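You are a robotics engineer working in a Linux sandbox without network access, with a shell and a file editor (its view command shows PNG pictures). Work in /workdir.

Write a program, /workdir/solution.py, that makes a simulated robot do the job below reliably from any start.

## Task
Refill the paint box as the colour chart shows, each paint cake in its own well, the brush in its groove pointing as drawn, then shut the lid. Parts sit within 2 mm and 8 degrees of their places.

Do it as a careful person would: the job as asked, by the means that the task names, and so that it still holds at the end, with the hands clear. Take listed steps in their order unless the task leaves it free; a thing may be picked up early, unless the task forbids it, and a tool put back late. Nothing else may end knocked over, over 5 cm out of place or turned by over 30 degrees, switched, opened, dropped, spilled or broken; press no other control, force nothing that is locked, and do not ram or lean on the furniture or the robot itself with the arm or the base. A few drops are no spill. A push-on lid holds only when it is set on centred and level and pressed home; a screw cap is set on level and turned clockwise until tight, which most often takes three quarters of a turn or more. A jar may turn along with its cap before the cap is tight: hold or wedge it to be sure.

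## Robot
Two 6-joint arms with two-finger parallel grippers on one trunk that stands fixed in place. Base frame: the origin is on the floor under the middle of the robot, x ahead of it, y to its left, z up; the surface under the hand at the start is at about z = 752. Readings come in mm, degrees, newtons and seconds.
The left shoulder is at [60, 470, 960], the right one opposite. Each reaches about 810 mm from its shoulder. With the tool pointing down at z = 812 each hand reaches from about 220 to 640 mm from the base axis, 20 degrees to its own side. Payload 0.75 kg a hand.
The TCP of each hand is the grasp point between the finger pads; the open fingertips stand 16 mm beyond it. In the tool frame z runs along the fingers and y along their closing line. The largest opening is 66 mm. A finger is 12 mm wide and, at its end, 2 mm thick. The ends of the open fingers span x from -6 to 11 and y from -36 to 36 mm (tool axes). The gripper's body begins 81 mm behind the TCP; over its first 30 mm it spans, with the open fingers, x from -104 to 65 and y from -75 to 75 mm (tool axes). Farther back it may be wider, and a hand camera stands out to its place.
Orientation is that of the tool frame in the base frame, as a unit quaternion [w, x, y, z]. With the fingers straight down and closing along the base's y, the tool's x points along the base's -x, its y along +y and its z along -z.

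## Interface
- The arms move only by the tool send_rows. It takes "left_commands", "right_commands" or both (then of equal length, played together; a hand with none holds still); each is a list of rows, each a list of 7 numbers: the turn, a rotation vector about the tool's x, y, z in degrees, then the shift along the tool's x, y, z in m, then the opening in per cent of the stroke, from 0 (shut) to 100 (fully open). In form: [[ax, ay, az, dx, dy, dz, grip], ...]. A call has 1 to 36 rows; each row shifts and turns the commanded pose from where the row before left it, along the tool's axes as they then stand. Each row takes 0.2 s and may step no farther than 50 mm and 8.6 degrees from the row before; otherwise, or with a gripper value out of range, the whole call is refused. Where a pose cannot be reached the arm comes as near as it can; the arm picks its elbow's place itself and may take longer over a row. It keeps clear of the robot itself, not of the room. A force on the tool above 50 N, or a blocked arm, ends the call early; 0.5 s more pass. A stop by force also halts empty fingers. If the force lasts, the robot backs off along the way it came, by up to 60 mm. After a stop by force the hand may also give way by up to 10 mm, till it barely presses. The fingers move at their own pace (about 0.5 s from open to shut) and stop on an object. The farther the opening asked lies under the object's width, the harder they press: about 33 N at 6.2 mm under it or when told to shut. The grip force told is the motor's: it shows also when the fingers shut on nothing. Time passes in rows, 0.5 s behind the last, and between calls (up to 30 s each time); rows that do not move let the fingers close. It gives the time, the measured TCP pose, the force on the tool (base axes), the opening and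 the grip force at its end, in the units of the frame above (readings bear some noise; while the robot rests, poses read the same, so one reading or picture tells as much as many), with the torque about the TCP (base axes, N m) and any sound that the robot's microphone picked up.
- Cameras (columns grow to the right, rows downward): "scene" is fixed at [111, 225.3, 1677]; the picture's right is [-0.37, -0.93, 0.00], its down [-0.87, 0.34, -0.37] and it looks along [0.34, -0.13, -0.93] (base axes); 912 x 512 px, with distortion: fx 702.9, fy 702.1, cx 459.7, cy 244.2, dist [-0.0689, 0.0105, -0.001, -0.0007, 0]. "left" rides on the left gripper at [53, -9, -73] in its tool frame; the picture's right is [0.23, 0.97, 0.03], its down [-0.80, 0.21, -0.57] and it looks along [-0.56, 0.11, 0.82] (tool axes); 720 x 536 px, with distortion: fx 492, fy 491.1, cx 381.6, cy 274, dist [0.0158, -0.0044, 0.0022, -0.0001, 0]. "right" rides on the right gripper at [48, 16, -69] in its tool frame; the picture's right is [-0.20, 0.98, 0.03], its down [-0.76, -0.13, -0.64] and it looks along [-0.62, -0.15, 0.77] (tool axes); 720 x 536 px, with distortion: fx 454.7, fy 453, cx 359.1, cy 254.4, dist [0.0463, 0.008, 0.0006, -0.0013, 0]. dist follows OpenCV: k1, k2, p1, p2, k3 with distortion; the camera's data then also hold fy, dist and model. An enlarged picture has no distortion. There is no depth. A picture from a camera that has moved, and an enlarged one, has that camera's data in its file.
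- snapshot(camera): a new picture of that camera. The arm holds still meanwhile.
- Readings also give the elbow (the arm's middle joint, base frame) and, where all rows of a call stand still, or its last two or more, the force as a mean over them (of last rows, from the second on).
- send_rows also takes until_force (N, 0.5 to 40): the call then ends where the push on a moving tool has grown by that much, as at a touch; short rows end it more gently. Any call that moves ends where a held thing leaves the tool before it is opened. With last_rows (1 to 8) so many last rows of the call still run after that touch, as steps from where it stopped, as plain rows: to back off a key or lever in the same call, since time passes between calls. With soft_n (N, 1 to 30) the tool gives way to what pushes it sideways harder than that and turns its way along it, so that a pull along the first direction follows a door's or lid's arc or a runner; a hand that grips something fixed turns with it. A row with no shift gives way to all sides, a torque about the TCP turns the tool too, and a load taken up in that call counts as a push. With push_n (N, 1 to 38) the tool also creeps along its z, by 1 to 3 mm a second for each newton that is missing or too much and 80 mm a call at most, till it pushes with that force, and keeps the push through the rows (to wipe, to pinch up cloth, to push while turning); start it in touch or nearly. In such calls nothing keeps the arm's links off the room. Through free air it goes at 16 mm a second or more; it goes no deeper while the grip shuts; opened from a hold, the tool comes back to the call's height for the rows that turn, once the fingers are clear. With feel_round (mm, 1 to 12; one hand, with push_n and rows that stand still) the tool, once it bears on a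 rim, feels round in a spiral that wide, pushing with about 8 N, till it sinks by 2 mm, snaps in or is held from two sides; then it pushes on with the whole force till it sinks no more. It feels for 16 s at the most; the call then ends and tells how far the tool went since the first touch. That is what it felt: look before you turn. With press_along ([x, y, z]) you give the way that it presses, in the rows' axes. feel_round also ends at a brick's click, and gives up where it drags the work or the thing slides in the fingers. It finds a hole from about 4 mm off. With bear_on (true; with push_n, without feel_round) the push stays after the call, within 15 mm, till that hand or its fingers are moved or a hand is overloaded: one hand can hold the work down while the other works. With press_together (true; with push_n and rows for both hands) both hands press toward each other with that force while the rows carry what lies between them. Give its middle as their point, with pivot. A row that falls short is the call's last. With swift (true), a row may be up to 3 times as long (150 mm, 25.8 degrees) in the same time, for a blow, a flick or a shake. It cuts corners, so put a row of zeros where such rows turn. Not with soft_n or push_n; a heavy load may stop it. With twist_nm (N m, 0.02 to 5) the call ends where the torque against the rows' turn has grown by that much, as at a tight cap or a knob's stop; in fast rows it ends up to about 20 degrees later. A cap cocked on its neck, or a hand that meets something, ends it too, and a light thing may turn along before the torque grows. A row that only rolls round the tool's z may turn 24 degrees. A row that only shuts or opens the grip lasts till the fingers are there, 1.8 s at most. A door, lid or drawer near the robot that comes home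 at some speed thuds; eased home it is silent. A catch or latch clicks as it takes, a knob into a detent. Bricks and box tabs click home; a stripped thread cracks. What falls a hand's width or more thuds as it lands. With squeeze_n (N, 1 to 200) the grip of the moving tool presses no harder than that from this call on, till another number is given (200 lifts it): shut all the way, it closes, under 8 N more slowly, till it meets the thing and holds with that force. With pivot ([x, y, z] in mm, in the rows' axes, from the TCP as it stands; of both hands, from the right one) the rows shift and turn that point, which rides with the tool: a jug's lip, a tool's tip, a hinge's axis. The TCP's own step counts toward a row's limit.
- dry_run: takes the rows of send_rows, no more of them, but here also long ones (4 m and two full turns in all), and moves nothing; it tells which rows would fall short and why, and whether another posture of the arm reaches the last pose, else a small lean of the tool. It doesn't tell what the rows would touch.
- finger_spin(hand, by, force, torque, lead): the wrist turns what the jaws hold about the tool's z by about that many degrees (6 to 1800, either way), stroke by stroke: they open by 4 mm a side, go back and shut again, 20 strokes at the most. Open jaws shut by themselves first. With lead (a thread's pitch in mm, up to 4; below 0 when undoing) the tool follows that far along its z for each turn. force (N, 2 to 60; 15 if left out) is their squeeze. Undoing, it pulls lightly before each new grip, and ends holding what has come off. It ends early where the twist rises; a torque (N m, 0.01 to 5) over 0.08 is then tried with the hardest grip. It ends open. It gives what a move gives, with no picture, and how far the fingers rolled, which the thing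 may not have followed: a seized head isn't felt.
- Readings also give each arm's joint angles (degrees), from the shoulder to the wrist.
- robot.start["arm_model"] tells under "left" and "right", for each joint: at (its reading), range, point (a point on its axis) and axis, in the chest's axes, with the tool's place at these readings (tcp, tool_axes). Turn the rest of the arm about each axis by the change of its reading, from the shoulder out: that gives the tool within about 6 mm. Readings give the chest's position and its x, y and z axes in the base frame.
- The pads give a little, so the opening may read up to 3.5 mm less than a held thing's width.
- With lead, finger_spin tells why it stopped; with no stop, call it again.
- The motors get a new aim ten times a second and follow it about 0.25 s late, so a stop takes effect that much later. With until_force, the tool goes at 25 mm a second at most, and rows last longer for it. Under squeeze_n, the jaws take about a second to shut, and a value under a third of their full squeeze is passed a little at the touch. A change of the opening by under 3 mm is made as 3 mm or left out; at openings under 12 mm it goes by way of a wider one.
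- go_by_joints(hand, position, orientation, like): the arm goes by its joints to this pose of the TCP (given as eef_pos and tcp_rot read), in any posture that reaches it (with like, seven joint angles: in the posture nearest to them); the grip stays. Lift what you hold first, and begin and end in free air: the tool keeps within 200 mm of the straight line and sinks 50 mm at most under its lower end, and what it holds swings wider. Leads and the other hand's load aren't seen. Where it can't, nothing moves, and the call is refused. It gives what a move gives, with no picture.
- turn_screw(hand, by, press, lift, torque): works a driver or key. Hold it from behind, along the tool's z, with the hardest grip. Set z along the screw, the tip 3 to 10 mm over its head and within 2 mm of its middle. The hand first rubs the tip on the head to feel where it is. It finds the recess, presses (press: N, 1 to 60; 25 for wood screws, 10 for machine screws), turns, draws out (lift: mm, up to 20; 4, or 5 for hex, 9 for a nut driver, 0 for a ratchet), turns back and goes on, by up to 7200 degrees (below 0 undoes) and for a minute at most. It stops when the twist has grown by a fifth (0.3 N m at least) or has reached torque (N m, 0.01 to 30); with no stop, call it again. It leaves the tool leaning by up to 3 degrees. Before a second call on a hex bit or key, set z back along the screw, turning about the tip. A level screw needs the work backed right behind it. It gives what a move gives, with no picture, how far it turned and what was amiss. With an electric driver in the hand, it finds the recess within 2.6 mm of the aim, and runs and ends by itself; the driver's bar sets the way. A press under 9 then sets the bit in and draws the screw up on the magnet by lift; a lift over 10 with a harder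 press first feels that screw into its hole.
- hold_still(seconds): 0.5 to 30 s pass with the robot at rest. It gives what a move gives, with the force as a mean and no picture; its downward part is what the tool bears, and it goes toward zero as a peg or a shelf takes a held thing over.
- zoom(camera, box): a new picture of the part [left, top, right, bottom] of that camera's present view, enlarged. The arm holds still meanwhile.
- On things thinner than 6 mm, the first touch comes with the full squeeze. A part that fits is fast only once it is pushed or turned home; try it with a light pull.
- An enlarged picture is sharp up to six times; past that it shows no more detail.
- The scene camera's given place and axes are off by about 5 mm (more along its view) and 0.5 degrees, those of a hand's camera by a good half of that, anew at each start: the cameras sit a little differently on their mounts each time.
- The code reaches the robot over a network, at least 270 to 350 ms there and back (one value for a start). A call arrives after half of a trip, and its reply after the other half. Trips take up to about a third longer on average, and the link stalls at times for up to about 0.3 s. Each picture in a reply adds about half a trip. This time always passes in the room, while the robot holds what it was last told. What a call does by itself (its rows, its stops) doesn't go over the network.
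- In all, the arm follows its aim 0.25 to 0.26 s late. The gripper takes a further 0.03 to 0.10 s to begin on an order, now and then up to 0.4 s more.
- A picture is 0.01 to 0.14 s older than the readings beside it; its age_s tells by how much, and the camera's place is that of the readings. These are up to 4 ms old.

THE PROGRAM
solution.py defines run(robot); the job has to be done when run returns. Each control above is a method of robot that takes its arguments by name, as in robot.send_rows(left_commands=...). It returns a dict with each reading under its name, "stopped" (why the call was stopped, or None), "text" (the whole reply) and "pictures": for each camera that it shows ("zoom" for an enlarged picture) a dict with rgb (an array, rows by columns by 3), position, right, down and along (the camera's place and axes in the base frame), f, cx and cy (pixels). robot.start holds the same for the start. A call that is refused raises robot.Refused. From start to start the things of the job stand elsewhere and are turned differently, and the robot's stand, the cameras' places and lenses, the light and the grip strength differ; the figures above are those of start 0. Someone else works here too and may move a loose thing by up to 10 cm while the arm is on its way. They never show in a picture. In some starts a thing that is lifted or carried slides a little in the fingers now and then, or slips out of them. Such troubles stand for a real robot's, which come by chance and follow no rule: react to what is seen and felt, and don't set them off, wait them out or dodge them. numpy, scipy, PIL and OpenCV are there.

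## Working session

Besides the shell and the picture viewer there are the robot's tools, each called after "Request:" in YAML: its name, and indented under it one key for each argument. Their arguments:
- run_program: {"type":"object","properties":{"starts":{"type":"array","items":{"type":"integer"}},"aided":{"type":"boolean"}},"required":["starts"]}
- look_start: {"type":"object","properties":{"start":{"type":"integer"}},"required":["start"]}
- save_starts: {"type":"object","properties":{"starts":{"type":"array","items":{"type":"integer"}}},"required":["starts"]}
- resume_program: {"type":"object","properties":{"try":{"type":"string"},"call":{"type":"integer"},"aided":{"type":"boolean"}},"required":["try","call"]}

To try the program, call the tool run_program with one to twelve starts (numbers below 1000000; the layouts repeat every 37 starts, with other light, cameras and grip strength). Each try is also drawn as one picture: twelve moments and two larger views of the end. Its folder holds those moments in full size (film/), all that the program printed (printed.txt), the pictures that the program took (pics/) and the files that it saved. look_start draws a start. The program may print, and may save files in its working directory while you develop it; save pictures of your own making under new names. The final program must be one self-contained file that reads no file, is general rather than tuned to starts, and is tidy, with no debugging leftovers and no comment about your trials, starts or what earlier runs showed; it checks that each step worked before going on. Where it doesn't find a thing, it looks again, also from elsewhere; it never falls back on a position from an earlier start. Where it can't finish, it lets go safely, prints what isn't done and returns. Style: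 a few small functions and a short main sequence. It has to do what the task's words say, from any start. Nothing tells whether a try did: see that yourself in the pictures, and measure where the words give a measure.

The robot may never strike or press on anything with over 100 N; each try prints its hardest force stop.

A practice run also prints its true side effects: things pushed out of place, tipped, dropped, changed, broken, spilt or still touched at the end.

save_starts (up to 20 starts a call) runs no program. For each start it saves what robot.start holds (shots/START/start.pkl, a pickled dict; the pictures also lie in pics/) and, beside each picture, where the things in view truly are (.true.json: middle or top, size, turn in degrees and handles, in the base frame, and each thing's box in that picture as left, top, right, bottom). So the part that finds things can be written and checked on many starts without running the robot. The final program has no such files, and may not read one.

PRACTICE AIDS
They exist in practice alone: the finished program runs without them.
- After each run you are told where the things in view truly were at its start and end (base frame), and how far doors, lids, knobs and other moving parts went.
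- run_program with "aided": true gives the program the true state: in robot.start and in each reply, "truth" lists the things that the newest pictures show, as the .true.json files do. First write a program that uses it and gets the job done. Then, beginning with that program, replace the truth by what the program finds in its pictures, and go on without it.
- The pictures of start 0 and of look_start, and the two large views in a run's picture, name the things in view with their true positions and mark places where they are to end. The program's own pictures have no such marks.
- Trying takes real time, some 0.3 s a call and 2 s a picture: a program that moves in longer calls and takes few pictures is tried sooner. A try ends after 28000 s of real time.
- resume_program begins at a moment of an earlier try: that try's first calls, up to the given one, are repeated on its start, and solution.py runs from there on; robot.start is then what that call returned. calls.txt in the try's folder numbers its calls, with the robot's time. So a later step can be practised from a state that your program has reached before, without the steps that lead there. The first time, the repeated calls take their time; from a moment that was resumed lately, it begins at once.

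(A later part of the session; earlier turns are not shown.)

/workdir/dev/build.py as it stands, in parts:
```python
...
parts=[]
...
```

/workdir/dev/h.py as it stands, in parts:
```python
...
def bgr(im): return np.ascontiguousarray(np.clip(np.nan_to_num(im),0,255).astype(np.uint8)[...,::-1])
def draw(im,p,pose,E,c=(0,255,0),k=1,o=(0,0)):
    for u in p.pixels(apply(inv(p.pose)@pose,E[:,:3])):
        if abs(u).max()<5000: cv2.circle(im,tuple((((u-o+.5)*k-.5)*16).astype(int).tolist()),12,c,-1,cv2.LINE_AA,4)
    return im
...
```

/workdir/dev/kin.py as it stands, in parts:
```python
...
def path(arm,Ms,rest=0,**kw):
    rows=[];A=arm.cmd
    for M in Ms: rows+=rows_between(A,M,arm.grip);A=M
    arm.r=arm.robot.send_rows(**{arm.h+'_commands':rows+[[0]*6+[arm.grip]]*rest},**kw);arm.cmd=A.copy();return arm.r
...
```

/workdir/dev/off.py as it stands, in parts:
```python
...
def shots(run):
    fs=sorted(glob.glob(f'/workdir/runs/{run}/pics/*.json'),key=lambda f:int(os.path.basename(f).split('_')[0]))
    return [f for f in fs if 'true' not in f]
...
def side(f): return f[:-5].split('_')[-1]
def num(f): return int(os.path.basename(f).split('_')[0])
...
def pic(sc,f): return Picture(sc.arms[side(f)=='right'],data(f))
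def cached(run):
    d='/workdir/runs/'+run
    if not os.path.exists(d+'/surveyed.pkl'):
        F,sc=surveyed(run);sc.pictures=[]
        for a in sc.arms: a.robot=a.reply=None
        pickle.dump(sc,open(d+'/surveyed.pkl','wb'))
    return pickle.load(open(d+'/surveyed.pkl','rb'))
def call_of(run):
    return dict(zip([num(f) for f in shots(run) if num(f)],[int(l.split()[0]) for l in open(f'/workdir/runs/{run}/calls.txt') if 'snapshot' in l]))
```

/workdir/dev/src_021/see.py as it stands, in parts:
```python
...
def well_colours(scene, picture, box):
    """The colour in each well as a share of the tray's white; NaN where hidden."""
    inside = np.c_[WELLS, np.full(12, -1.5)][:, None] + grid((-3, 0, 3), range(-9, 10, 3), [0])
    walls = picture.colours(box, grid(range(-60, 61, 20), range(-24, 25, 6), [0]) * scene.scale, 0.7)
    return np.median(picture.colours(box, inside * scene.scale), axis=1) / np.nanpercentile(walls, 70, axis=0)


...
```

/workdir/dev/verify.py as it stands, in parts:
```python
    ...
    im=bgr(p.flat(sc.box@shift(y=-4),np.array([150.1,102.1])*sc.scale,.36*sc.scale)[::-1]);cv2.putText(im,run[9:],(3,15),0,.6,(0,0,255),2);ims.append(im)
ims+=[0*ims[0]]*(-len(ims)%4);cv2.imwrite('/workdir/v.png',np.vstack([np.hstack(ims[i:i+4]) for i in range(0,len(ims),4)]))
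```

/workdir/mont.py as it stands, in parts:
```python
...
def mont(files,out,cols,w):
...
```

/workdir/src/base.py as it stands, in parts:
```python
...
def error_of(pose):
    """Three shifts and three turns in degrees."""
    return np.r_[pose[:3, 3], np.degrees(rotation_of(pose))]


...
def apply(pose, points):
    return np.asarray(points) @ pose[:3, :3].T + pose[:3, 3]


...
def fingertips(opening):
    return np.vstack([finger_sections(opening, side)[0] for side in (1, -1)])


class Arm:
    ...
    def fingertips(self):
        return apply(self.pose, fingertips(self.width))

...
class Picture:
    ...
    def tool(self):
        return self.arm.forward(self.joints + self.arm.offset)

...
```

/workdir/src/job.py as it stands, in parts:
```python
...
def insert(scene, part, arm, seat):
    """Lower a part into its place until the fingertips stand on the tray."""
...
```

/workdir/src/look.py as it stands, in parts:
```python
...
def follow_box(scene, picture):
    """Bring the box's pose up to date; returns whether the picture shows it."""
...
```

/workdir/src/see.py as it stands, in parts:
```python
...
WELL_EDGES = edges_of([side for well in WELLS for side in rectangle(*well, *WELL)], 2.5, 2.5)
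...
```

```bash
cd /workdir && cat dev/off.py dev/run.py dev/build.py | head -220; ls runs/070_start491/pics | wc -l
```

```text
from h import *
import json,look,plan
def shots(run):
    fs=sorted(glob.glob(f'/workdir/runs/{run}/pics/*.json'),key=lambda f:int(os.path.basename(f).split('_')[0]))
    return [f for f in fs if 'true' not in f]
def data(f): return dict(json.load(open(f)),rgb=cv2.imread(f[:-4]+'png')[...,::-1].copy())
def side(f): return f[:-5].split('_')[-1]
def num(f): return int(os.path.basename(f).split('_')[0])
class Fake:
    class Refused(Exception): pass
    def __init__(s,run):
        fs=shots(run);s.start=pickle.load(open('/workdir/shots/%s/start.pkl'%run.split('start')[1],'rb'));s.start['pictures']={side(f):data(f) for f in fs if num(f)==0}
        s.files=[f for f in fs if num(f)];s.k=0
    def snapshot(s,camera):
        f=s.files[s.k];s.k+=1;assert side(f)==camera,(f,camera);return dict(pictures={camera:data(f)})
def fake_travel(scene,arm,goal): scene.busy=arm;arm.joints=arm.solve(goal)-arm.offset
look.travel=fake_travel
def surveyed(run):
    F=Fake(run);sc=Scene(F);survey(sc);return F,sc
def pic(sc,f): return Picture(sc.arms[side(f)=='right'],data(f))
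def cached(run):
    d='/workdir/runs/'+run
    if not os.path.exists(d+'/surveyed.pkl'):
        F,sc=surveyed(run);sc.pictures=[]
        for a in sc.arms: a.robot=a.reply=None
        pickle.dump(sc,open(d+'/surveyed.pkl','wb'))
    return pickle.load(open(d+'/surveyed.pkl','rb'))
def call_of(run):
    return dict(zip([num(f) for f in shots(run) if num(f)],[int(l.split()[0]) for l in open(f'/workdir/runs/{run}/calls.txt') if 'snapshot' in l]))
import sys,os,pickle,time,traceback,copy,glob
import rec,dbg,job,numpy as np
from job import *
N=['white','yellow','scarlet','crimson','bright blue','dark blue','light green','dark green','ochre','light brown','dark brown','black']
NAMES=[n+' paint cake' for n in N]+['pocket paintbrush']
def begin(robot):
    R=rec.Rec(robot);dbg.R=R;dbg.LOG=open('log.txt','w');return R
def save(sc,tag):
    keep=[(a.robot,a.reply) for a in sc.arms];P=getattr(sc,'pictures',[]);sc.pictures=[];rb=getattr(sc,'robot',None);sc.robot=None
    for a in sc.arms: a.robot=a.reply=None
    pickle.dump(sc,open(f'scene_{tag}.pkl','wb'));sc.pictures=P;sc.robot=rb
    for a,(r,q) in zip(sc.arms,keep): a.robot,a.reply=r,q
    dbg.note('SAVED',tag)
def load(R,f):
    sc=pickle.load(open('/workdir/runs/'+f,'rb'));sc.robot=R
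    for a in sc.arms:
        a.robot=R
        if len(a.trim)==3: a.trim=np.array([a.trim[2]+a.trim[0],a.trim[2]-a.trim[0]])/2
        if a.side+'_joint angles' in R.start: a.read(R.start)
        else: a.read(R.hold_still(seconds=0.5))
    return sc
def truth(R):
    return {t['name']:t for t in R.last.get('truth',[])}
def seated(R,sc,i):
    T=truth(R);b=T.get('watercolour paint box');c=T.get(NAMES[i])
    if not(b and c): return 'unseen'
    B=shift(*b['centre'][:2],b['foot_top_z'][0])@turn(Z*rad(b['yaw']-180))@shift(y=3.2*sc.scale)
    return dbg.fmt(apply(inv(B),c['centre'])-[*sc.parts[i].seat[:2,3],0])+' yaw %d tilt %d box %s %d'%((c['yaw']-b['yaw']+90)%180-90,c['tilt'],b['centre'],b['yaw'])
def start_no(): return int(os.getcwd().split('start')[-1])
def oblique(sc):
    arm=nearest_arm(sc,sc.box[:3,3]);arm.opening=66;earlier=[]
    for d in (170,170,170,170):
        pose=viewpoint(sc,arm,sc.box[:3,3],d,earlier,slant=50)
        if pose is not None: travel(sc,arm,pose);earlier.append(pose);p=arm.look();follow_box(sc,p);show('check',p)
def hooks(R):
    def wrap_(name,before=None,after=None):
        f=getattr(job,name)
        def g(*a,**k):
            if before: before(*a)
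            r=f(*a,**k)
            if after: after(*a)
            return r
        setattr(job,name,g)
    def mark(sc,tag): R.hold_still(seconds=.5);save(sc,tag)
    wrap_('fill',lambda sc,ps:mark(sc,'found' if len(ps)>1 else 'cakes'))
    wrap_('carry',lambda sc,p:save(sc,str(R.n)),lambda sc,p:p.done and dbg.note('RESULT',p.name,seated(R,sc,sc.parts.index(p))))
    wrap_('shut_lid',lambda sc:(brush_seen(R,sc),mark(sc,'full')))

def brush_seen(R,sc):
    b=sc.parts[-1];arm=sc.busy;arm.opening=66;earlier=[];out=[]
    for k in range(2):
        pose=viewpoint(sc,arm,apply(sc.box,(0,-20,0)),170,earlier,slant=25)
        if pose is None: continue
        travel(sc,arm,pose);earlier.append(pose);p=arm.look();follow_box(sc,p)
        q,m,_=fit_part(b,p,sc.box@shift(z=-b.size[2]/2-1.5)@b.seat,9,.7);out.append((inv(sc.box)@q)[:3,3]/sc.scale);show('final',p,(q,outline(b,p,q)),scene=sc)
    dbg.note('BRUSHSEEN',*out)
import re,sys
HEAD='''"""Refill a watercolour box as its colour chart shows, lay the brush in its groove and shut the lid.

Both arms and their hand cameras are first calibrated on the chart and the box. Each part is then found by its
shape and colour, picked up, lined up over its place by sight, lowered by touch and felt to lie flush.
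"""

'''
parts=[]
for f in ['base','see','plan','look','job']:
    L=[l for l in open(f'/workdir/src/{f}.py').read().split('\n') if not re.match(r'\s*(note|show)\(|from (base|see|plan|look|dbg) import',l)]
    parts.append('\n'.join(L).strip('\n'))
s=HEAD+'\n\n\n'.join(parts)+'\n'
assert not re.search(r'\b(note|show)\(',s)
compile(s,'solution.py','exec')
open(sys.argv[1] if sys.argv[1:] else '/workdir/solution.py','w').write(s)
412
```

```bash
cd /workdir && cat dev/vis.py dev/vis2.py dev/crop.py dev/drv_full.py dev/dbg.py| head -260; cat runs/070_start491/pics/997_left.json
```

```text
import numpy as np, cv2
from scipy.spatial.transform import Rotation as Rot
from scipy.ndimage import gaussian_filter1d
from kin import *
from cam import app, vec2T, T2vec, campose, save, ortho
class View:
    def __init__(s,p):
        s.p=p;s.rgb=p['rgb'].astype(np.float32);s.f=p['f'];s.F=np.array([p['f'],p.get('fy',p['f'])]);s.c=np.array([p['cx'],p['cy']]);s.dist=p.get('dist',np.zeros(5));s._b={}
    def project(s,X):
        z=np.maximum(X[...,2],1e-3);x=X[...,0]/z;y=X[...,1]/z
        k1,k2,p1,p2,_=s.dist;r2=np.minimum(x*x+y*y,1.5);f=1+k1*r2+k2*r2*r2
        return np.stack([x*f+2*p1*x*y+p2*(r2+2*x*x),y*f+p1*(r2+2*y*y)+2*p2*x*y],-1)*s.F+s.c
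    def at(s,uv,blur=0.7):
        if blur not in s._b: s._b[blur]=cv2.GaussianBlur(s.rgb,(0,0),blur)
        u=np.clip(uv,-9,9999).astype(np.float32).reshape(-1,uv.shape[-2],2)
        return cv2.remap(s._b[blur],u,None,cv2.INTER_LINEAR,borderValue=(np.nan,)*3).reshape(*uv.shape[:-1],3)
def along(segs,step,trim=0):
    P=[];D=[];I=[]
    for i,(a,b) in enumerate(np.array(segs,float)):
        L=np.linalg.norm(b-a);d=(b-a)/L
        for t in np.linspace(trim,L-trim,max(2,int((L-2*trim)/step)+1)): P.append(a+d*t);D.append(d);I.append(i)
    return np.array(P),np.array(D),np.array(I)
def rect(x,y,w,h,z=0):
    c=[(x-w/2,y-h/2,z),(x+w/2,y-h/2,z),(x+w/2,y+h/2,z),(x-w/2,y+h/2,z)]
    return [(c[i],c[(i+1)%4]) for i in range(4)]
def normals(v,M,P,D):
    uv=v.project(app(M,P));t=v.project(app(M,P+0.1*D))-uv;t/=np.linalg.norm(t,axis=1)[:,None]+1e-9
    return uv,np.c_[-t[:,1],t[:,0]]
def find_edges(v,M,P,D,reach,signed=True):
    uv,n=normals(v,M,P,D)
    r=np.maximum(reach*v.f/np.maximum(app(M,P)[:,2],20),2.5);t=np.linspace(-1,1,31)*r[:,None]
    prof=v.at(uv[:,None]+n[:,None]*t[...,None],0.7 if np.median(r)<12 else 1.5)
    d=np.gradient(prof,axis=1)/(r[:,None,None]/15)
    d=d.mean(2) if signed else np.sqrt((d*d).mean(2))
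    ok=np.isfinite(d).all(1);d=gaussian_filter1d(np.nan_to_num(d),np.clip(8/np.median(r),.6,3),axis=1)
    k=d.argmax(1);ok&=(k>0)&(k<30)&(d.max(1)>1.5);k=np.clip(k,1,29);i=np.arange(len(k));a,b,c=d[i,k-1],d[i,k],d[i,k+1]
    off=t[i,k]+r/15*np.clip((a-c)/(2*(a-2*b+c)-1e-9),-1,1)
    return uv+n*off[:,None],n,ok,b
def fit(v,M,P,D,reaches,sig=(10,10,10,50,50,50),signed=True,full=False):
    M0=M;x=np.zeros(6);w0=1/(np.array(sig)*np.r_[[np.pi/180]*3,1,1,1])**2
    for reach in reaches:
        uv,n,ok,st=find_edges(v,M0@vec2T(x),P,D,reach,signed)
        res=lambda x:((v.project(app(M0@vec2T(x),P[ok]))-uv[ok])*n[ok]).sum(1)
        px=v.f/np.median(app(M,P)[:,2])
        for it in range(6):
            e=res(x);J=np.stack([(res(x+d)-e)/1e-4 for d in np.eye(6)*1e-4],1)
            c=max(.35,reach*px*(.3,.2,.15,.1,.1,.1)[it]);w=1/(c*c+e*e)
            H=J.T@(J*w[:,None])/4;x=x-np.linalg.solve(H+np.diag(w0),J.T@(w*e)/4+w0*x)
    E=np.full(len(P),np.nan);E[ok]=res(x)
    return (M0@vec2T(x),E,H)
def slide(v,M,P,D,rng,step,gap,turns=(0,)):
    g=np.arange(-rng,rng+.01,step);S=np.stack(np.meshgrid(g,g,[0]),-1).reshape(-1,1,3);N=np.c_[D[:,1],-D[:,0],D[:,2]];best=(-1e9,)
    for a in turns:
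        R=rz(np.radians(a))
        sc=np.nansum(np.clip((v.at(v.project(app(M,(P+N*gap)@R.T+S)))-v.at(v.project(app(M,(P-N*gap)@R.T+S)))).mean(2),-25,25),1)
        if sc.max()>best[0]: best=(sc.max(),M@T(R,S[sc.argmax(),0]))
    return best[1]
from vis import *
import vis
class View(vis.View):
    def __init__(s,p):
        s.K=np.array([[p['f'],0,p['cx']],[0,p.get('fy',p['f']),p['cy']],[0,0,1.]]);s.f=p['f']
        s.rgb=p['rgb'].astype(np.float32);s._b={};s.pose=campose(p)
        if 'dist' in p:
            mx,my=cv2.initUndistortRectifyMap(s.K,np.array(p['dist'],float),None,s.K,s.rgb.shape[1::-1],cv2.CV_32FC1)
            s.rgb=cv2.remap(s.rgb,mx,my,cv2.INTER_CUBIC,borderValue=(np.nan,)*3)
    def project(s,X): return (X/np.maximum(X[...,2:],1e-3))@s.K[:2].T
    def flat(s,M,size,step):
        w,h=int(size[0]/step),int(size[1]/step)
        G=np.array([[step,0,-step*(w-1)/2],[0,step,-step*(h-1)/2],[0,0,1]])
        s.at(np.zeros((1,2)),1.5)
        return cv2.warpPerspective(s._b[1.5],s.K@M[:3,[0,1,3]]@G,(w,h),flags=cv2.INTER_LINEAR|cv2.WARP_INVERSE_MAP,borderValue=(np.nan,)*3)
WELLS=np.array([(20.*(c-2.5),y) for y in(15.9,-15.9) for c in range(6)]);WELL=(13.38,29.8)
SW=np.array([(62.2*(c-2.5),y) for y in(44.9,-48.0) for c in range(6)]);SWS=(37.55,66.4)
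STAINS=np.array([(140,145,175),(130,118,5),(118,85,105),(95,42,78),(52,60,105),(15,65,115),(35,85,22),(15,42,42),(100,98,98),(98,80,95),(78,85,95),(55,58,70)])/[225,240,270.]
BOXE=along(sum([rect(*w,*WELL) for w in WELLS],[]),2.5,2.5)[:2]
CHE=along(sum([rect(*w,*SWS) for w in SW],[]),6,5)[:2]
def pattern(size,step,cs,wh,cols):
    w,h=int(size[0]/step),int(size[1]/step)
    x,y=np.meshgrid((np.arange(w)-(w-1)/2)*step,(np.arange(h)-(h-1)/2)*step);im=np.ones((h,w,3),np.float32)
    for c,col in zip(cs,cols):
        a=np.clip((wh[0]/2-abs(x-c[0]))/step+.5,0,1)*np.clip((wh[1]/2-abs(y-c[1]))/step+.5,0,1);im+=a[...,None]*(np.array(col)-1)
    return cv2.GaussianBlur(im,(0,0),.7)
def search(v,planes,size,step,tpl,keep=3):
    out=[]
    for M in planes:
        im=v.flat(M,size,step);im=np.where(np.isnan(im),np.float32(60),im)
        sc=cv2.matchTemplate(im+np.random.default_rng(0).normal(0,3,im.shape[:2]+(1,)).astype(np.float32),tpl,cv2.TM_CCOEFF_NORMED)
        _,b,_,(x,y)=cv2.minMaxLoc(sc)
        out.append((b,M@T(np.eye(3),[(x-(sc.shape[1]-1)/2)*step,(y-(sc.shape[0]-1)/2)*step,0])))
    return sorted(out,key=lambda o:-o[0])[:keep]
import sys,cv2,glob,os;sys.path.insert(0,'/workdir')
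from mont import mont
# crop.py out cols width x0 y0 x1 y1 files
a=sys.argv;x0,y0,x1,y1=map(int,a[4:8]);ims=[]
for f in a[8:]:
    im=cv2.imread(f);k=im.shape[1]//720;im=cv2.resize(im[y0*k:y1*k,x0*k:x1*k],(int(a[3]),int(a[3])*(y1-y0)//(x1-x0)),interpolation=cv2.INTER_AREA)
    cv2.putText(im,os.path.basename(f)[:-4],(3,14),0,.5,(0,255,255));ims.append(im)
mont(ims,a[1],int(a[2]),int(a[3]))
import sys;sys.path[:0]=['/workdir/src','/workdir/dev']
import run as dev,job
def run(robot):
    R=dev.begin(robot);dev.hooks(R);job.run(R)
import numpy as np,cv2,os,pickle
LOG=None;R=None;SHOW=True;META=None
def fmt(a):
    if isinstance(a,(float,np.floating)): return '%.2f'%a
    if isinstance(a,np.ndarray): return '['+' '.join('%.2f'%x for x in a.ravel())+']'
    return str(a)
def note(*a):
    t=('%d '%R.n if R else '')+' '.join(fmt(x) for x in a)
    if LOG: LOG.write(t+'\n');LOG.flush()
    else: print(t)
def show(tag,p,*items,scene=None,part=None):
    global META
    if not SHOW or R is None: return
    META=META or open('meta.pkl','wb');a=p.arm
    pickle.dump(dict(n=R.n,tag=tag,side=a.side,arm=dict(offset=a.offset,mount=a.mount,given_mount=a.given_mount,white=a.white,load=a.load,width=p.width),poses=[i[0] for i in items],
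        box=scene and scene.box,well_colours=scene and scene.well_colours.copy(),part=part and scene.parts.index(part),done=scene and [q.done for q in scene.parts]),META);META.flush()
    im=np.ascontiguousarray(np.uint8(np.clip(p.rgb,0,255))[...,::-1]);im=cv2.resize(im,None,fx=2,fy=2,interpolation=cv2.INTER_CUBIC)
    for (pose,E),c in zip(items,[(0,255,0),(255,0,255),(0,255,255)]):
        V=np.linalg.inv(p.pose)@pose
        for u in p.pixels(E[:,:3]@V[:3,:3].T+V[:3,3]):
            if abs(u).max()<5000: cv2.circle(im,tuple((((u+.5)*2-.5)*16).astype(int).tolist()),16,c,-1,cv2.LINE_AA,4)
    os.makedirs('dbg',exist_ok=True);cv2.imwrite('dbg/%04d_%s.jpg'%(R.n,tag),im,[1,85])
{"position": [572.1, 75.6, 869.1], "right": [-0.9675, 0.1779, -0.1796], "down": [0.0676, 0.8666, 0.4944], "along": [0.2436, 0.4662, -0.8505], "f": 426.3, "cx": 343.9, "cy": 261.3, "fy": 426.1, "dist": [0.0249, 0.0064, -0.0005, 0.0022, 0], "model": "radial", "age_s": 0.045}
```

```bash
cd /workdir && cat mont.py dev/h.py dev/rec.py; cd dev; python - <<'E'
from off import *
run='070_start491'
c=call_of(run);fs=shots(run)
L=[l.split() for l in open(f'/workdir/runs/{run}/calls.txt')]
T={int(l[0]):l[1] for l in L}
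print(' '.join(f"{num(f)}{side(f)[0]}:{c.get(num(f))}@{T.get(c.get(num(f)))}" for f in fs[-40:]))
import sys;sys.path.insert(0,'/workdir')
from mont import mont
ims=[]
for f in fs[-24:]:
    im=cv2.imread(f[:-4]+'png');cv2.putText(im,f"{num(f)} c{c[num(f)]}",(5,35),0,1.2,(0,255,255),2);ims.append(im)
mont(ims,'/workdir/v.png',6,330)
E
```

```text
import sys,cv2,numpy as np
def mont(files,out,cols,w):
    ims=[]
    for f in files:
        im=cv2.imread(f) if isinstance(f,str) else f
        im=cv2.resize(im,(w,int(im.shape[0]*w/im.shape[1])),interpolation=cv2.INTER_AREA); ims.append(im)
    h=max(i.shape[0] for i in ims)
    ims=[np.pad(i,((0,h-i.shape[0]),(0,0),(0,0))) for i in ims]
    while len(ims)%cols: ims.append(np.zeros_like(ims[0]))
    cv2.imwrite(out,np.vstack([np.hstack(ims[i:i+cols]) for i in range(0,len(ims),cols)]))
if __name__=='__main__':
    mont(sys.argv[4:],sys.argv[1],int(sys.argv[2]),int(sys.argv[3]))
import sys;sys.path[:0]=['/workdir/src','/workdir/dev','/workdir']
import rec,job,see,base,look,plan,dbg,pickle,glob,time,os
from job import *
from mont import mont
def bgr(im): return np.ascontiguousarray(np.clip(np.nan_to_num(im),0,255).astype(np.uint8)[...,::-1])
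def draw(im,p,pose,E,c=(0,255,0),k=1,o=(0,0)):
    for u in p.pixels(apply(inv(p.pose)@pose,E[:,:3])):
        if abs(u).max()<5000: cv2.circle(im,tuple((((u-o+.5)*k-.5)*16).astype(int).tolist()),12,c,-1,cv2.LINE_AA,4)
    return im
N=['white','yellow','scarlet','crimson','bright blue','dark blue','light green','dark green','ochre','light brown','dark brown','black']
def truescene(s):
    class R: start=pickle.load(open(f'/workdir/shots/{s}/start.pkl','rb'))
    sc=Scene(R);t=rec.layout(s);b=t['watercolour paint box'];c=t['colour chart']
    sc.scale=b['size'][0]/142;sc.table=b['foot_top_z'][0];sc.palette=np.ones((12,3))
    sc.box=shift(*b['centre'][:2],sc.table+13*sc.scale)@turn(Z*rad(b['yaw']-180))@shift(y=3.2*sc.scale)
    sc.chart=shift(*c['centre'][:2],sc.table+135.3)@turn(Z*rad(c['yaw']))@turn(X*CHART_LEAN)
    sc.parts=[Cake(sc,i) for i in range(12)]+[Brush(sc,np.pi)]
    for p,n in zip(sc.parts,[n+' paint cake' for n in N]+['pocket paintbrush']):
        if n in t: p.pose=shift(*t[n]['centre'][:2],sc.table+p.size[2]/2)@turn(Z*rad(t[n]['yaw']))
    return sc
def pictures(run,ns):
    """raw picture data by call number"""
    d='/workdir/runs/'+run;R=[r for r in rec.records(d) if not isinstance(r[2],str)]
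    files=sorted([f for f in glob.glob(d+'/pics/*.png') if not os.path.basename(f).startswith('000_')],key=lambda f:int(os.path.basename(f).split('_')[0]));k=0;out={};mv=R[0][2]
    for n,(name,kw,r) in enumerate(R):
        if n==0: continue
        if 'left_eef_pos' in r: mv=r
        for c,p in r['pictures'].items():
            if n in ns: out[n]=(c,dict(p,rgb=cv2.imread(files[k])[...,::-1].copy()),mv,r.get('truth',[]))
            k+=1
    return out
def metas(run):
    out=[];f=open(f'/workdir/runs/{run}/meta.pkl','rb')
    while True:
        try: out.append(pickle.load(f))
        except EOFError: return out
def rebuild(run,pick,tag='found'):
    sc=pickle.load(open(f'/workdir/runs/{run}/scene_{tag}.pkl','rb'));M=[m for m in metas(run) if pick(m)];P=pictures(run,{m['n'] for m in M})
    for m in M:
        c,data,mv,T=P[m['n']];a=copy.copy(sc.arms[c=='right']);a.__dict__.update(m['arm'])
        if m['box'] is not None: sc.box=m['box'];sc.well_colours=m['well_colours']
        m['truth']={t['name']:t for t in T}
        yield sc,m,Picture(a,data)
import pickle,glob,os,cv2,numpy as np,time
np.set_printoptions(precision=2,suppress=True,linewidth=220,floatmode='fixed')
def strip(r):
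    r=dict(r);r['pictures']={k:{a:b for a,b in p.items() if a!='rgb'} for k,p in r.get('pictures',{}).items()};return r
class Rec:
    def __init__(s,robot):
        s._r=robot;s.start=robot.start;s.Refused=robot.Refused;s.f=open('rec.pkl','wb');s.n=0;pickle.dump(('start',{},strip(s.start)),s.f)
    def __getattr__(s,name):
        def call(**kw):
            try: r=getattr(s._r,name)(**kw)
            except s.Refused as e:
                pickle.dump((name,kw,str(e)),s.f);s.f.flush();raise
            s.n+=1;s.last=r;pickle.dump((name,kw,strip(r)),s.f);s.f.flush();return r
        return call
def records(d):
    out=[];f=open(d+'/rec.pkl','rb')
    while True:
        try: out.append(pickle.load(f))
        except EOFError: return out
class End(BaseException): pass
class Replay:
    class Refused(Exception): pass
    def __init__(s,d):
        s.d=d;s.R=records(d);s.i=0;s.n=0
        s.files=sorted([f for f in glob.glob(d+'/pics/*.png') if not os.path.basename(f).startswith('000_')],key=lambda f:int(os.path.basename(f).split('_')[0]));s.k=0
        s.start=s.lastmove=s.R[0][2]
        for c,p in s.start['pictures'].items(): p['rgb']=cv2.imread(f'{d}/pics/000_{c}.png')[...,::-1].copy()
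    def __getattr__(s,name):
        def call(**kw):
            while True:
                s.i+=1
                if s.i>=len(s.R): raise End('end')
                n,k,r=s.R[s.i];pic=n in('snapshot','zoom')
                if pic==(name in('snapshot','zoom')): break
                if pic: s.i-=1;return s.lastmove
            if not pic and not isinstance(r,str): s.lastmove=r
            if isinstance(r,str): raise s.Refused(r)
            s.n+=1;r=dict(r);r['pictures']={c:dict(p) for c,p in r['pictures'].items()}
            for c,p in r['pictures'].items(): s.file=s.files[s.k];p['rgb']=cv2.imread(s.file)[...,::-1].copy();s.k+=1
            s.last=r;return r
        return call
def layout(s):
    import json
    T={}
    for c in ['scene','left','right']:
        for t in json.load(open(f'/workdir/shots/{s%37}/pics/000_{c}.true.json'))['things']: T[t['name']]=t
    return T
def changes(d,tol=2):
    last={}
    for i,(n,k,r) in enumerate(records(d)):
        if isinstance(r,str): continue
        if 'left_eef_pos' in r: mv=r
        for t in r.get('truth',[]):
            o=last.get(t['name']);last[t['name']]=(i,t)
            if o and (np.abs(np.subtract(o[1]['centre'],t['centre'])).max()>=tol): print(o[0],'->',i,t['name'],o[1]['centre'],t['centre'],t.get('yaw'),t.get('tilt'),'L',np.round(mv['left_eef_pos']),'R',np.round(mv['right_eef_pos']),mv['clock'])
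815l:756@1484.6 817l:758@1487.1 819l:760@1489.6 833r:774@1517.8 835r:776@1521.4 838r:779@1526.1 844r:785@1534.4 855l:795@1561.0 857l:797@1564.0 860l:800@1568.7 868l:808@1580.4 879l:819@1597.5 885l:825@1605.6 892l:832@1617.8 903l:842@1642.4 905l:844@1646.0 908l:847@1650.4 915l:854@1661.3 917l:856@1667.9 919l:858@1671.2 922l:861@1676.2 925l:864@1680.6 937l:876@1703.6 939l:878@1707.3 942l:881@1711.7 947l:886@1717.7 957l:895@1736.3 959l:897@1739.7 963l:901@1746.8 968l:906@1752.7 970l:908@1758.3 972l:910@1761.6 984l:922@1787.0 990l:928@1799.6 992l:930@1802.1 997l:935@1807.6 1001l:938@1813.6 1003l:940@1817.6 1005l:942@1822.0 1007l:944@1826.5
```

View /workdir/v.png

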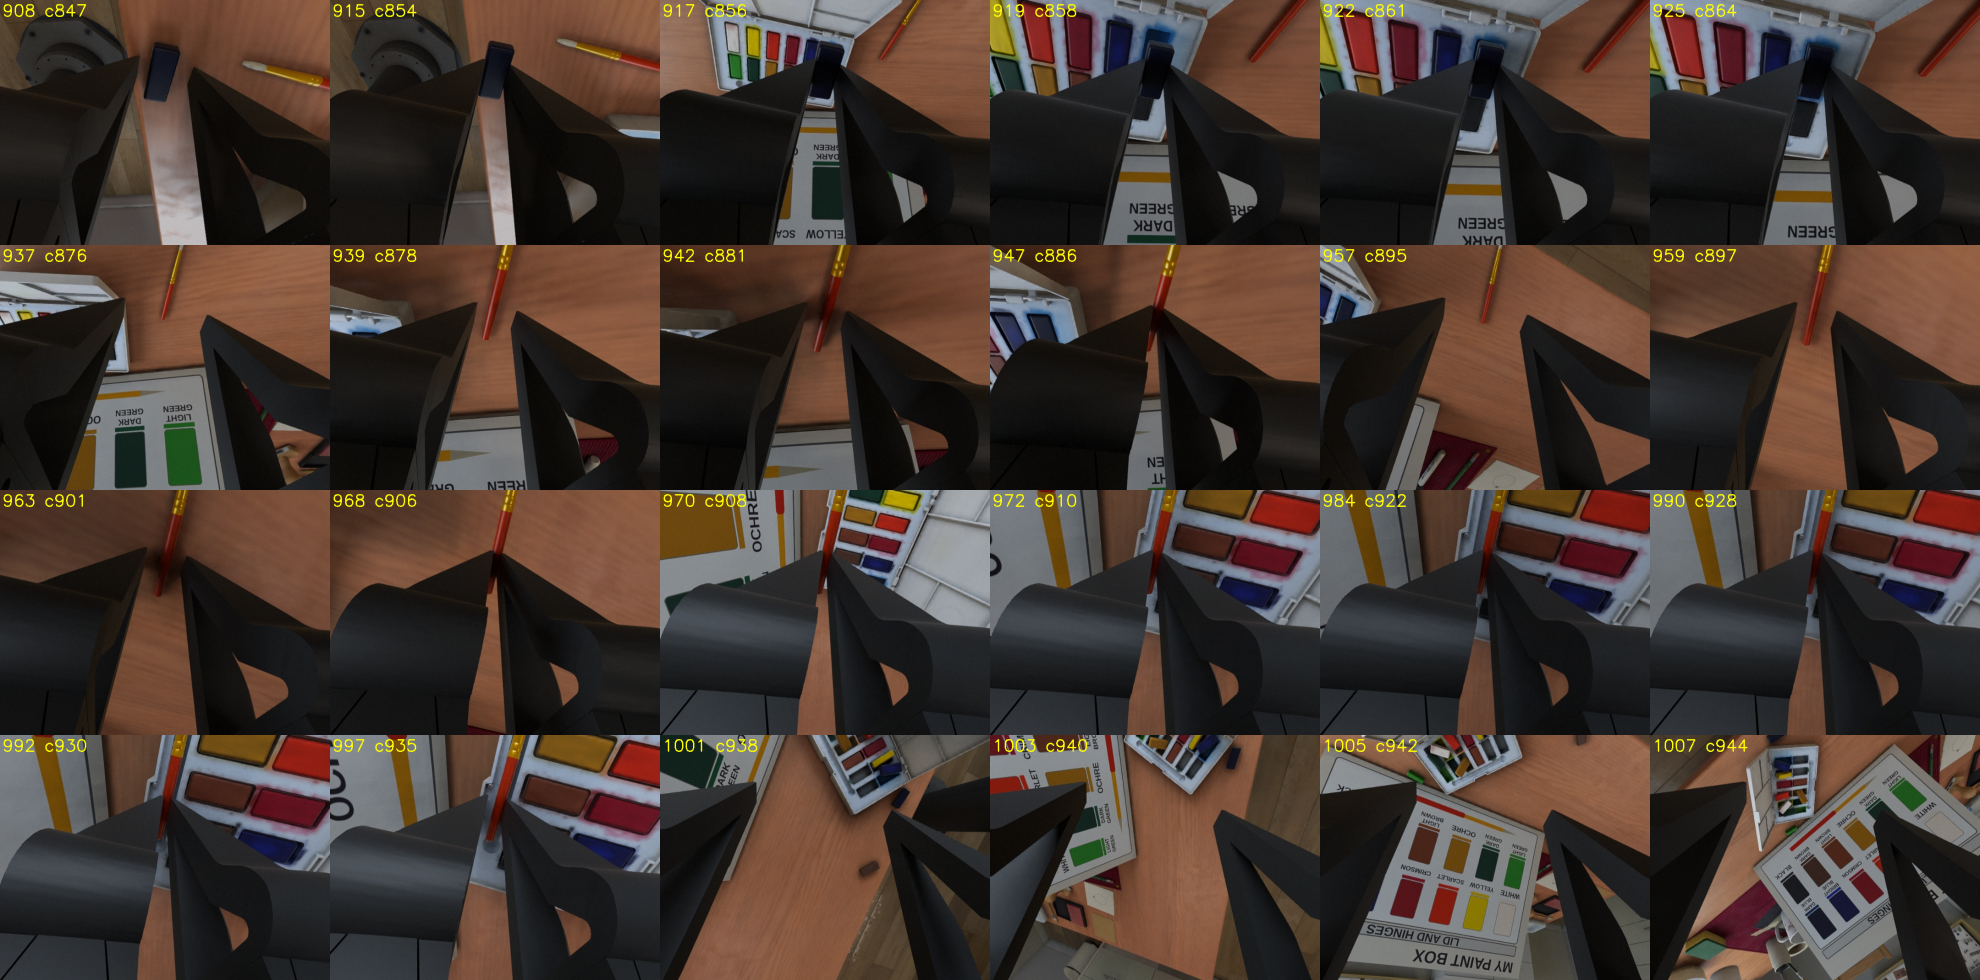

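```bash
cd /workdir/dev; sed -n '925,940p' ../runs/070_start491/calls.txt; timeout 500 python - <<'E'
from off import *
dbg.note=lambda *a:None
run='070_start491'
sc=cached(run)
fs={num(f):f for f in shots(run)}
a=sc.arms[0]
for i in range(12): sc.well_colours[i]=0.9*sc.parts[i].colour
ims=[]
for n,w in ((970,5),(972,5),(984,5),(990,5),(992,5),(997,10)):
    a.width=w;p=pic(sc,fs[n])
    ok=follow_box(sc,p)
    tips=apply(inv(sc.box)@p.tool,fingertips(w))
    print(n,ok,error_of(sc.box),'tool',p.tool[:3,3],'tips',tips.min(0),tips.max(0), 'z',(inv(sc.box)@p.tool)[:3,2])
    if n>=992: ims.append(draw(bgr(p.rgb).copy(),p,sc.box,WELL_EDGES*sc.scale))
print(sc.scale)
mont(ims,'/workdir/v.png',2,900)
E
```

```text
925 1794.5 s send_rows
926 1796.9 s send_rows
927 1799.3 s send_rows
928 1799.6 s snapshot
929 1801.8 s send_rows
930 1802.1 s snapshot
931 1803.4 s go_by_joints
932 1804.4 s send_rows
933 1805.8 s send_rows
934 1807.4 s send_rows
935 1807.6 s snapshot
936 1809.7 s send_rows
937 1813.3 s send_rows
938 1813.6 s snapshot
939 1817.3 s send_rows
940 1817.6 s snapshot
brush drawn 0 88
survey 1.00
  box [-2.60 -0.83 -0.35 -0.13 -0.34 0.81] 0.32 0.31 0.04
  BOX SEARCH [-2.42 -13.84 -0.15 0.42 -0.19 0.89] 0.57 0.02 0.03
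970 True [549.19 102.98 764.56   0.49   0.08  67.40] tool [579.27 104.36 896.40] tips [  2.61 -34.12 115.30] [ 12.30 -24.97 119.07] z [-0.19 -0.21 -0.96]
  box [-0.18 0.06 0.31 -0.23 -0.00 0.00] 0.35 0.01 0.04
972 True [549.07 102.83 764.87   0.28  -0.06  67.40] tool [590.69 115.33 790.82] tips [ 17.01 -41.19   9.29] [ 26.68 -32.08  12.91] z [-0.19 -0.20 -0.96]
  box [0.10 0.38 0.03 0.03 -0.11 0.04] 0.32 0.01 0.04
984 True [548.76 103.07 764.90   0.37  -0.14  67.44] tool [588.26 117.34 782.23] tips [ 17.70 -38.50   0.63] [ 27.42 -29.32   4.26] z [-0.19 -0.19 -0.96]
  box [-0.30 -0.26 -0.11 -0.04 0.10 -0.01] 0.34 0.01 0.04
990 True [548.89 102.69 764.78   0.28  -0.08  67.44] tool [590.04 115.72 784.27] tips [ 17.20 -40.60   2.81] [ 26.93 -31.41   6.46] z [-0.19 -0.20 -0.96]
  box [0.09 0.30 0.05 0.04 0.07 0.15] 0.31 0.01 0.04
992 True [548.66 102.89 764.84   0.27   0.00  67.59] tool [591.82 115.02 780.12] tips [ 17.02 -43.05  -1.34] [ 26.74 -33.87   2.40] z [-0.19 -0.21 -0.96]
  box [0.99 -1.25 12.32 0.24 -0.53 -1.43] 0.23 0.09 0.04
997 True [550.22 103.29 777.16   0.80  -0.32  66.15] tool [593.01 114.13 793.15] tips [ 16.53 -45.11  -1.30] [ 26.49 -31.34   3.81] z [-0.20 -0.23 -0.95]
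0.9981097241137776
```

View /workdir/v.png

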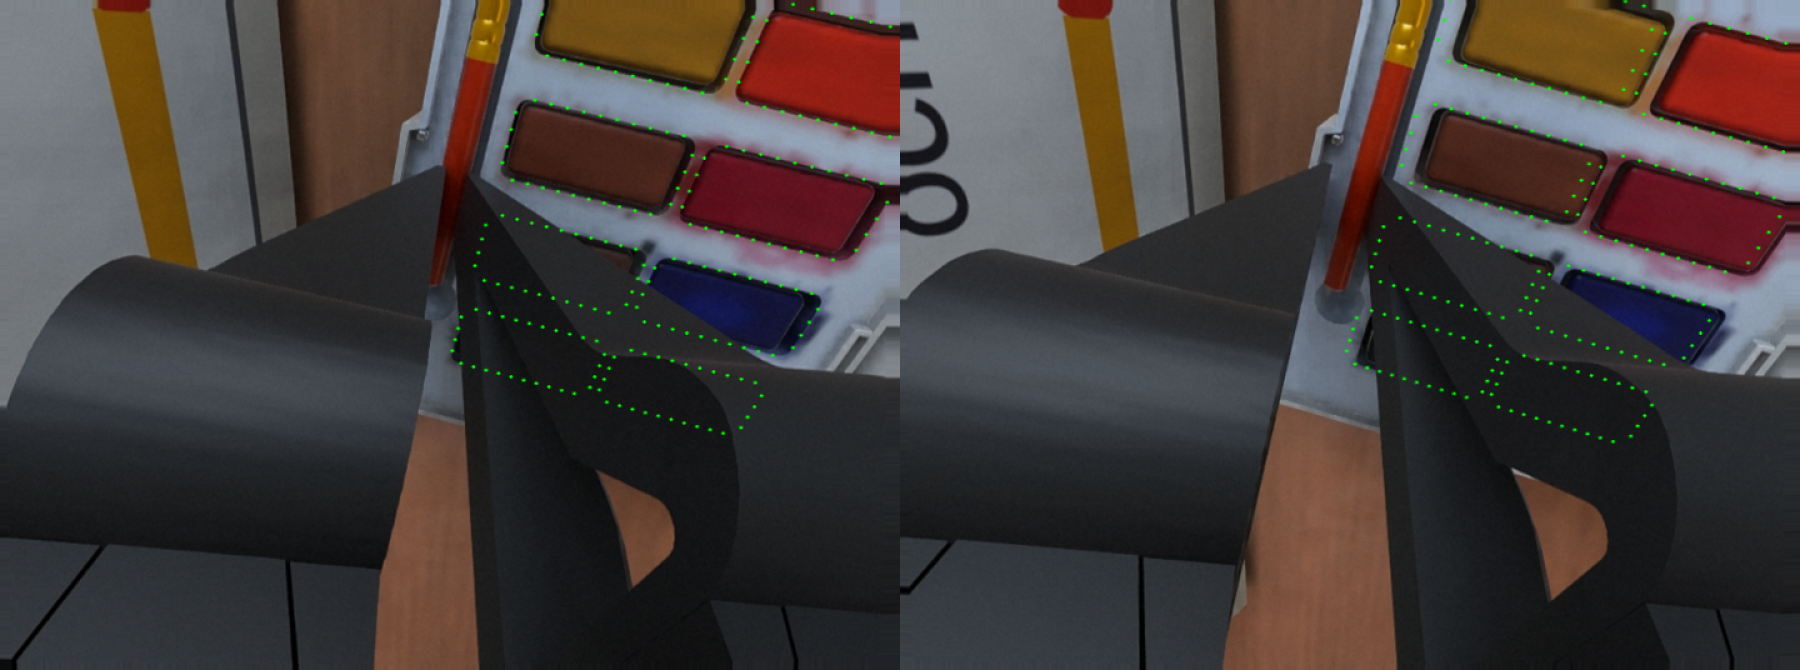

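```bash
cd /workdir/dev; tail -32 ../runs/070_start497/calls.txt | cut -c1-200; cat > tail.py <<'E'
from off import *
run=sys.argv[1];c=call_of(run);fs=[f for f in shots(run) if num(f)]
sel=eval('fs['+sys.argv[2]+']');ims=[]
for f in sel:
    im=cv2.imread(f[:-4]+'png');cv2.putText(im,f"{fs.index(f)}:{num(f)} c{c[num(f)]}",(5,35),0,1.2,(0,255,255),3);ims.append(im)
print(len(fs))
cols=int(sys.argv[3]) if sys.argv[3:] else 6
mont(ims,sys.argv[4] if sys.argv[4:] else '/workdir/v.png',cols,1800//cols)
E
python tail.py 070_start497 -12: 4
```

```text
312 618.8 s snapshot
313 621.0 s send_rows
314 621.3 s snapshot
315 622.6 s go_by_joints
316 623.7 s send_rows
317 625.9 s send_rows
318 627.6 s send_rows
319 628.6 s send_rows
320 630.3 s send_rows
321 632.5 s send_rows
322 634.5 s send_rows
323 636.5 s send_rows
324 637.6 s go_by_joints
325 639.2 s send_rows
326 640.2 s send_rows
327 642.2 s send_rows
328 644.7 s send_rows
329 646.8 s send_rows
330 647.9 s go_by_joints
331 648.9 s send_rows
332 650.5 s send_rows
333 652.4 s send_rows
334 655.1 s send_rows
335 655.4 s snapshot
336 661.7 s send_rows
337 662.8 s go_by_joints
338 663.8 s send_rows
339 664.8 s send_rows
340 665.9 s go_by_joints
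341 666.9 s send_rows
342 668.3 s send_rows
343 670.3 s send_rows
86
```

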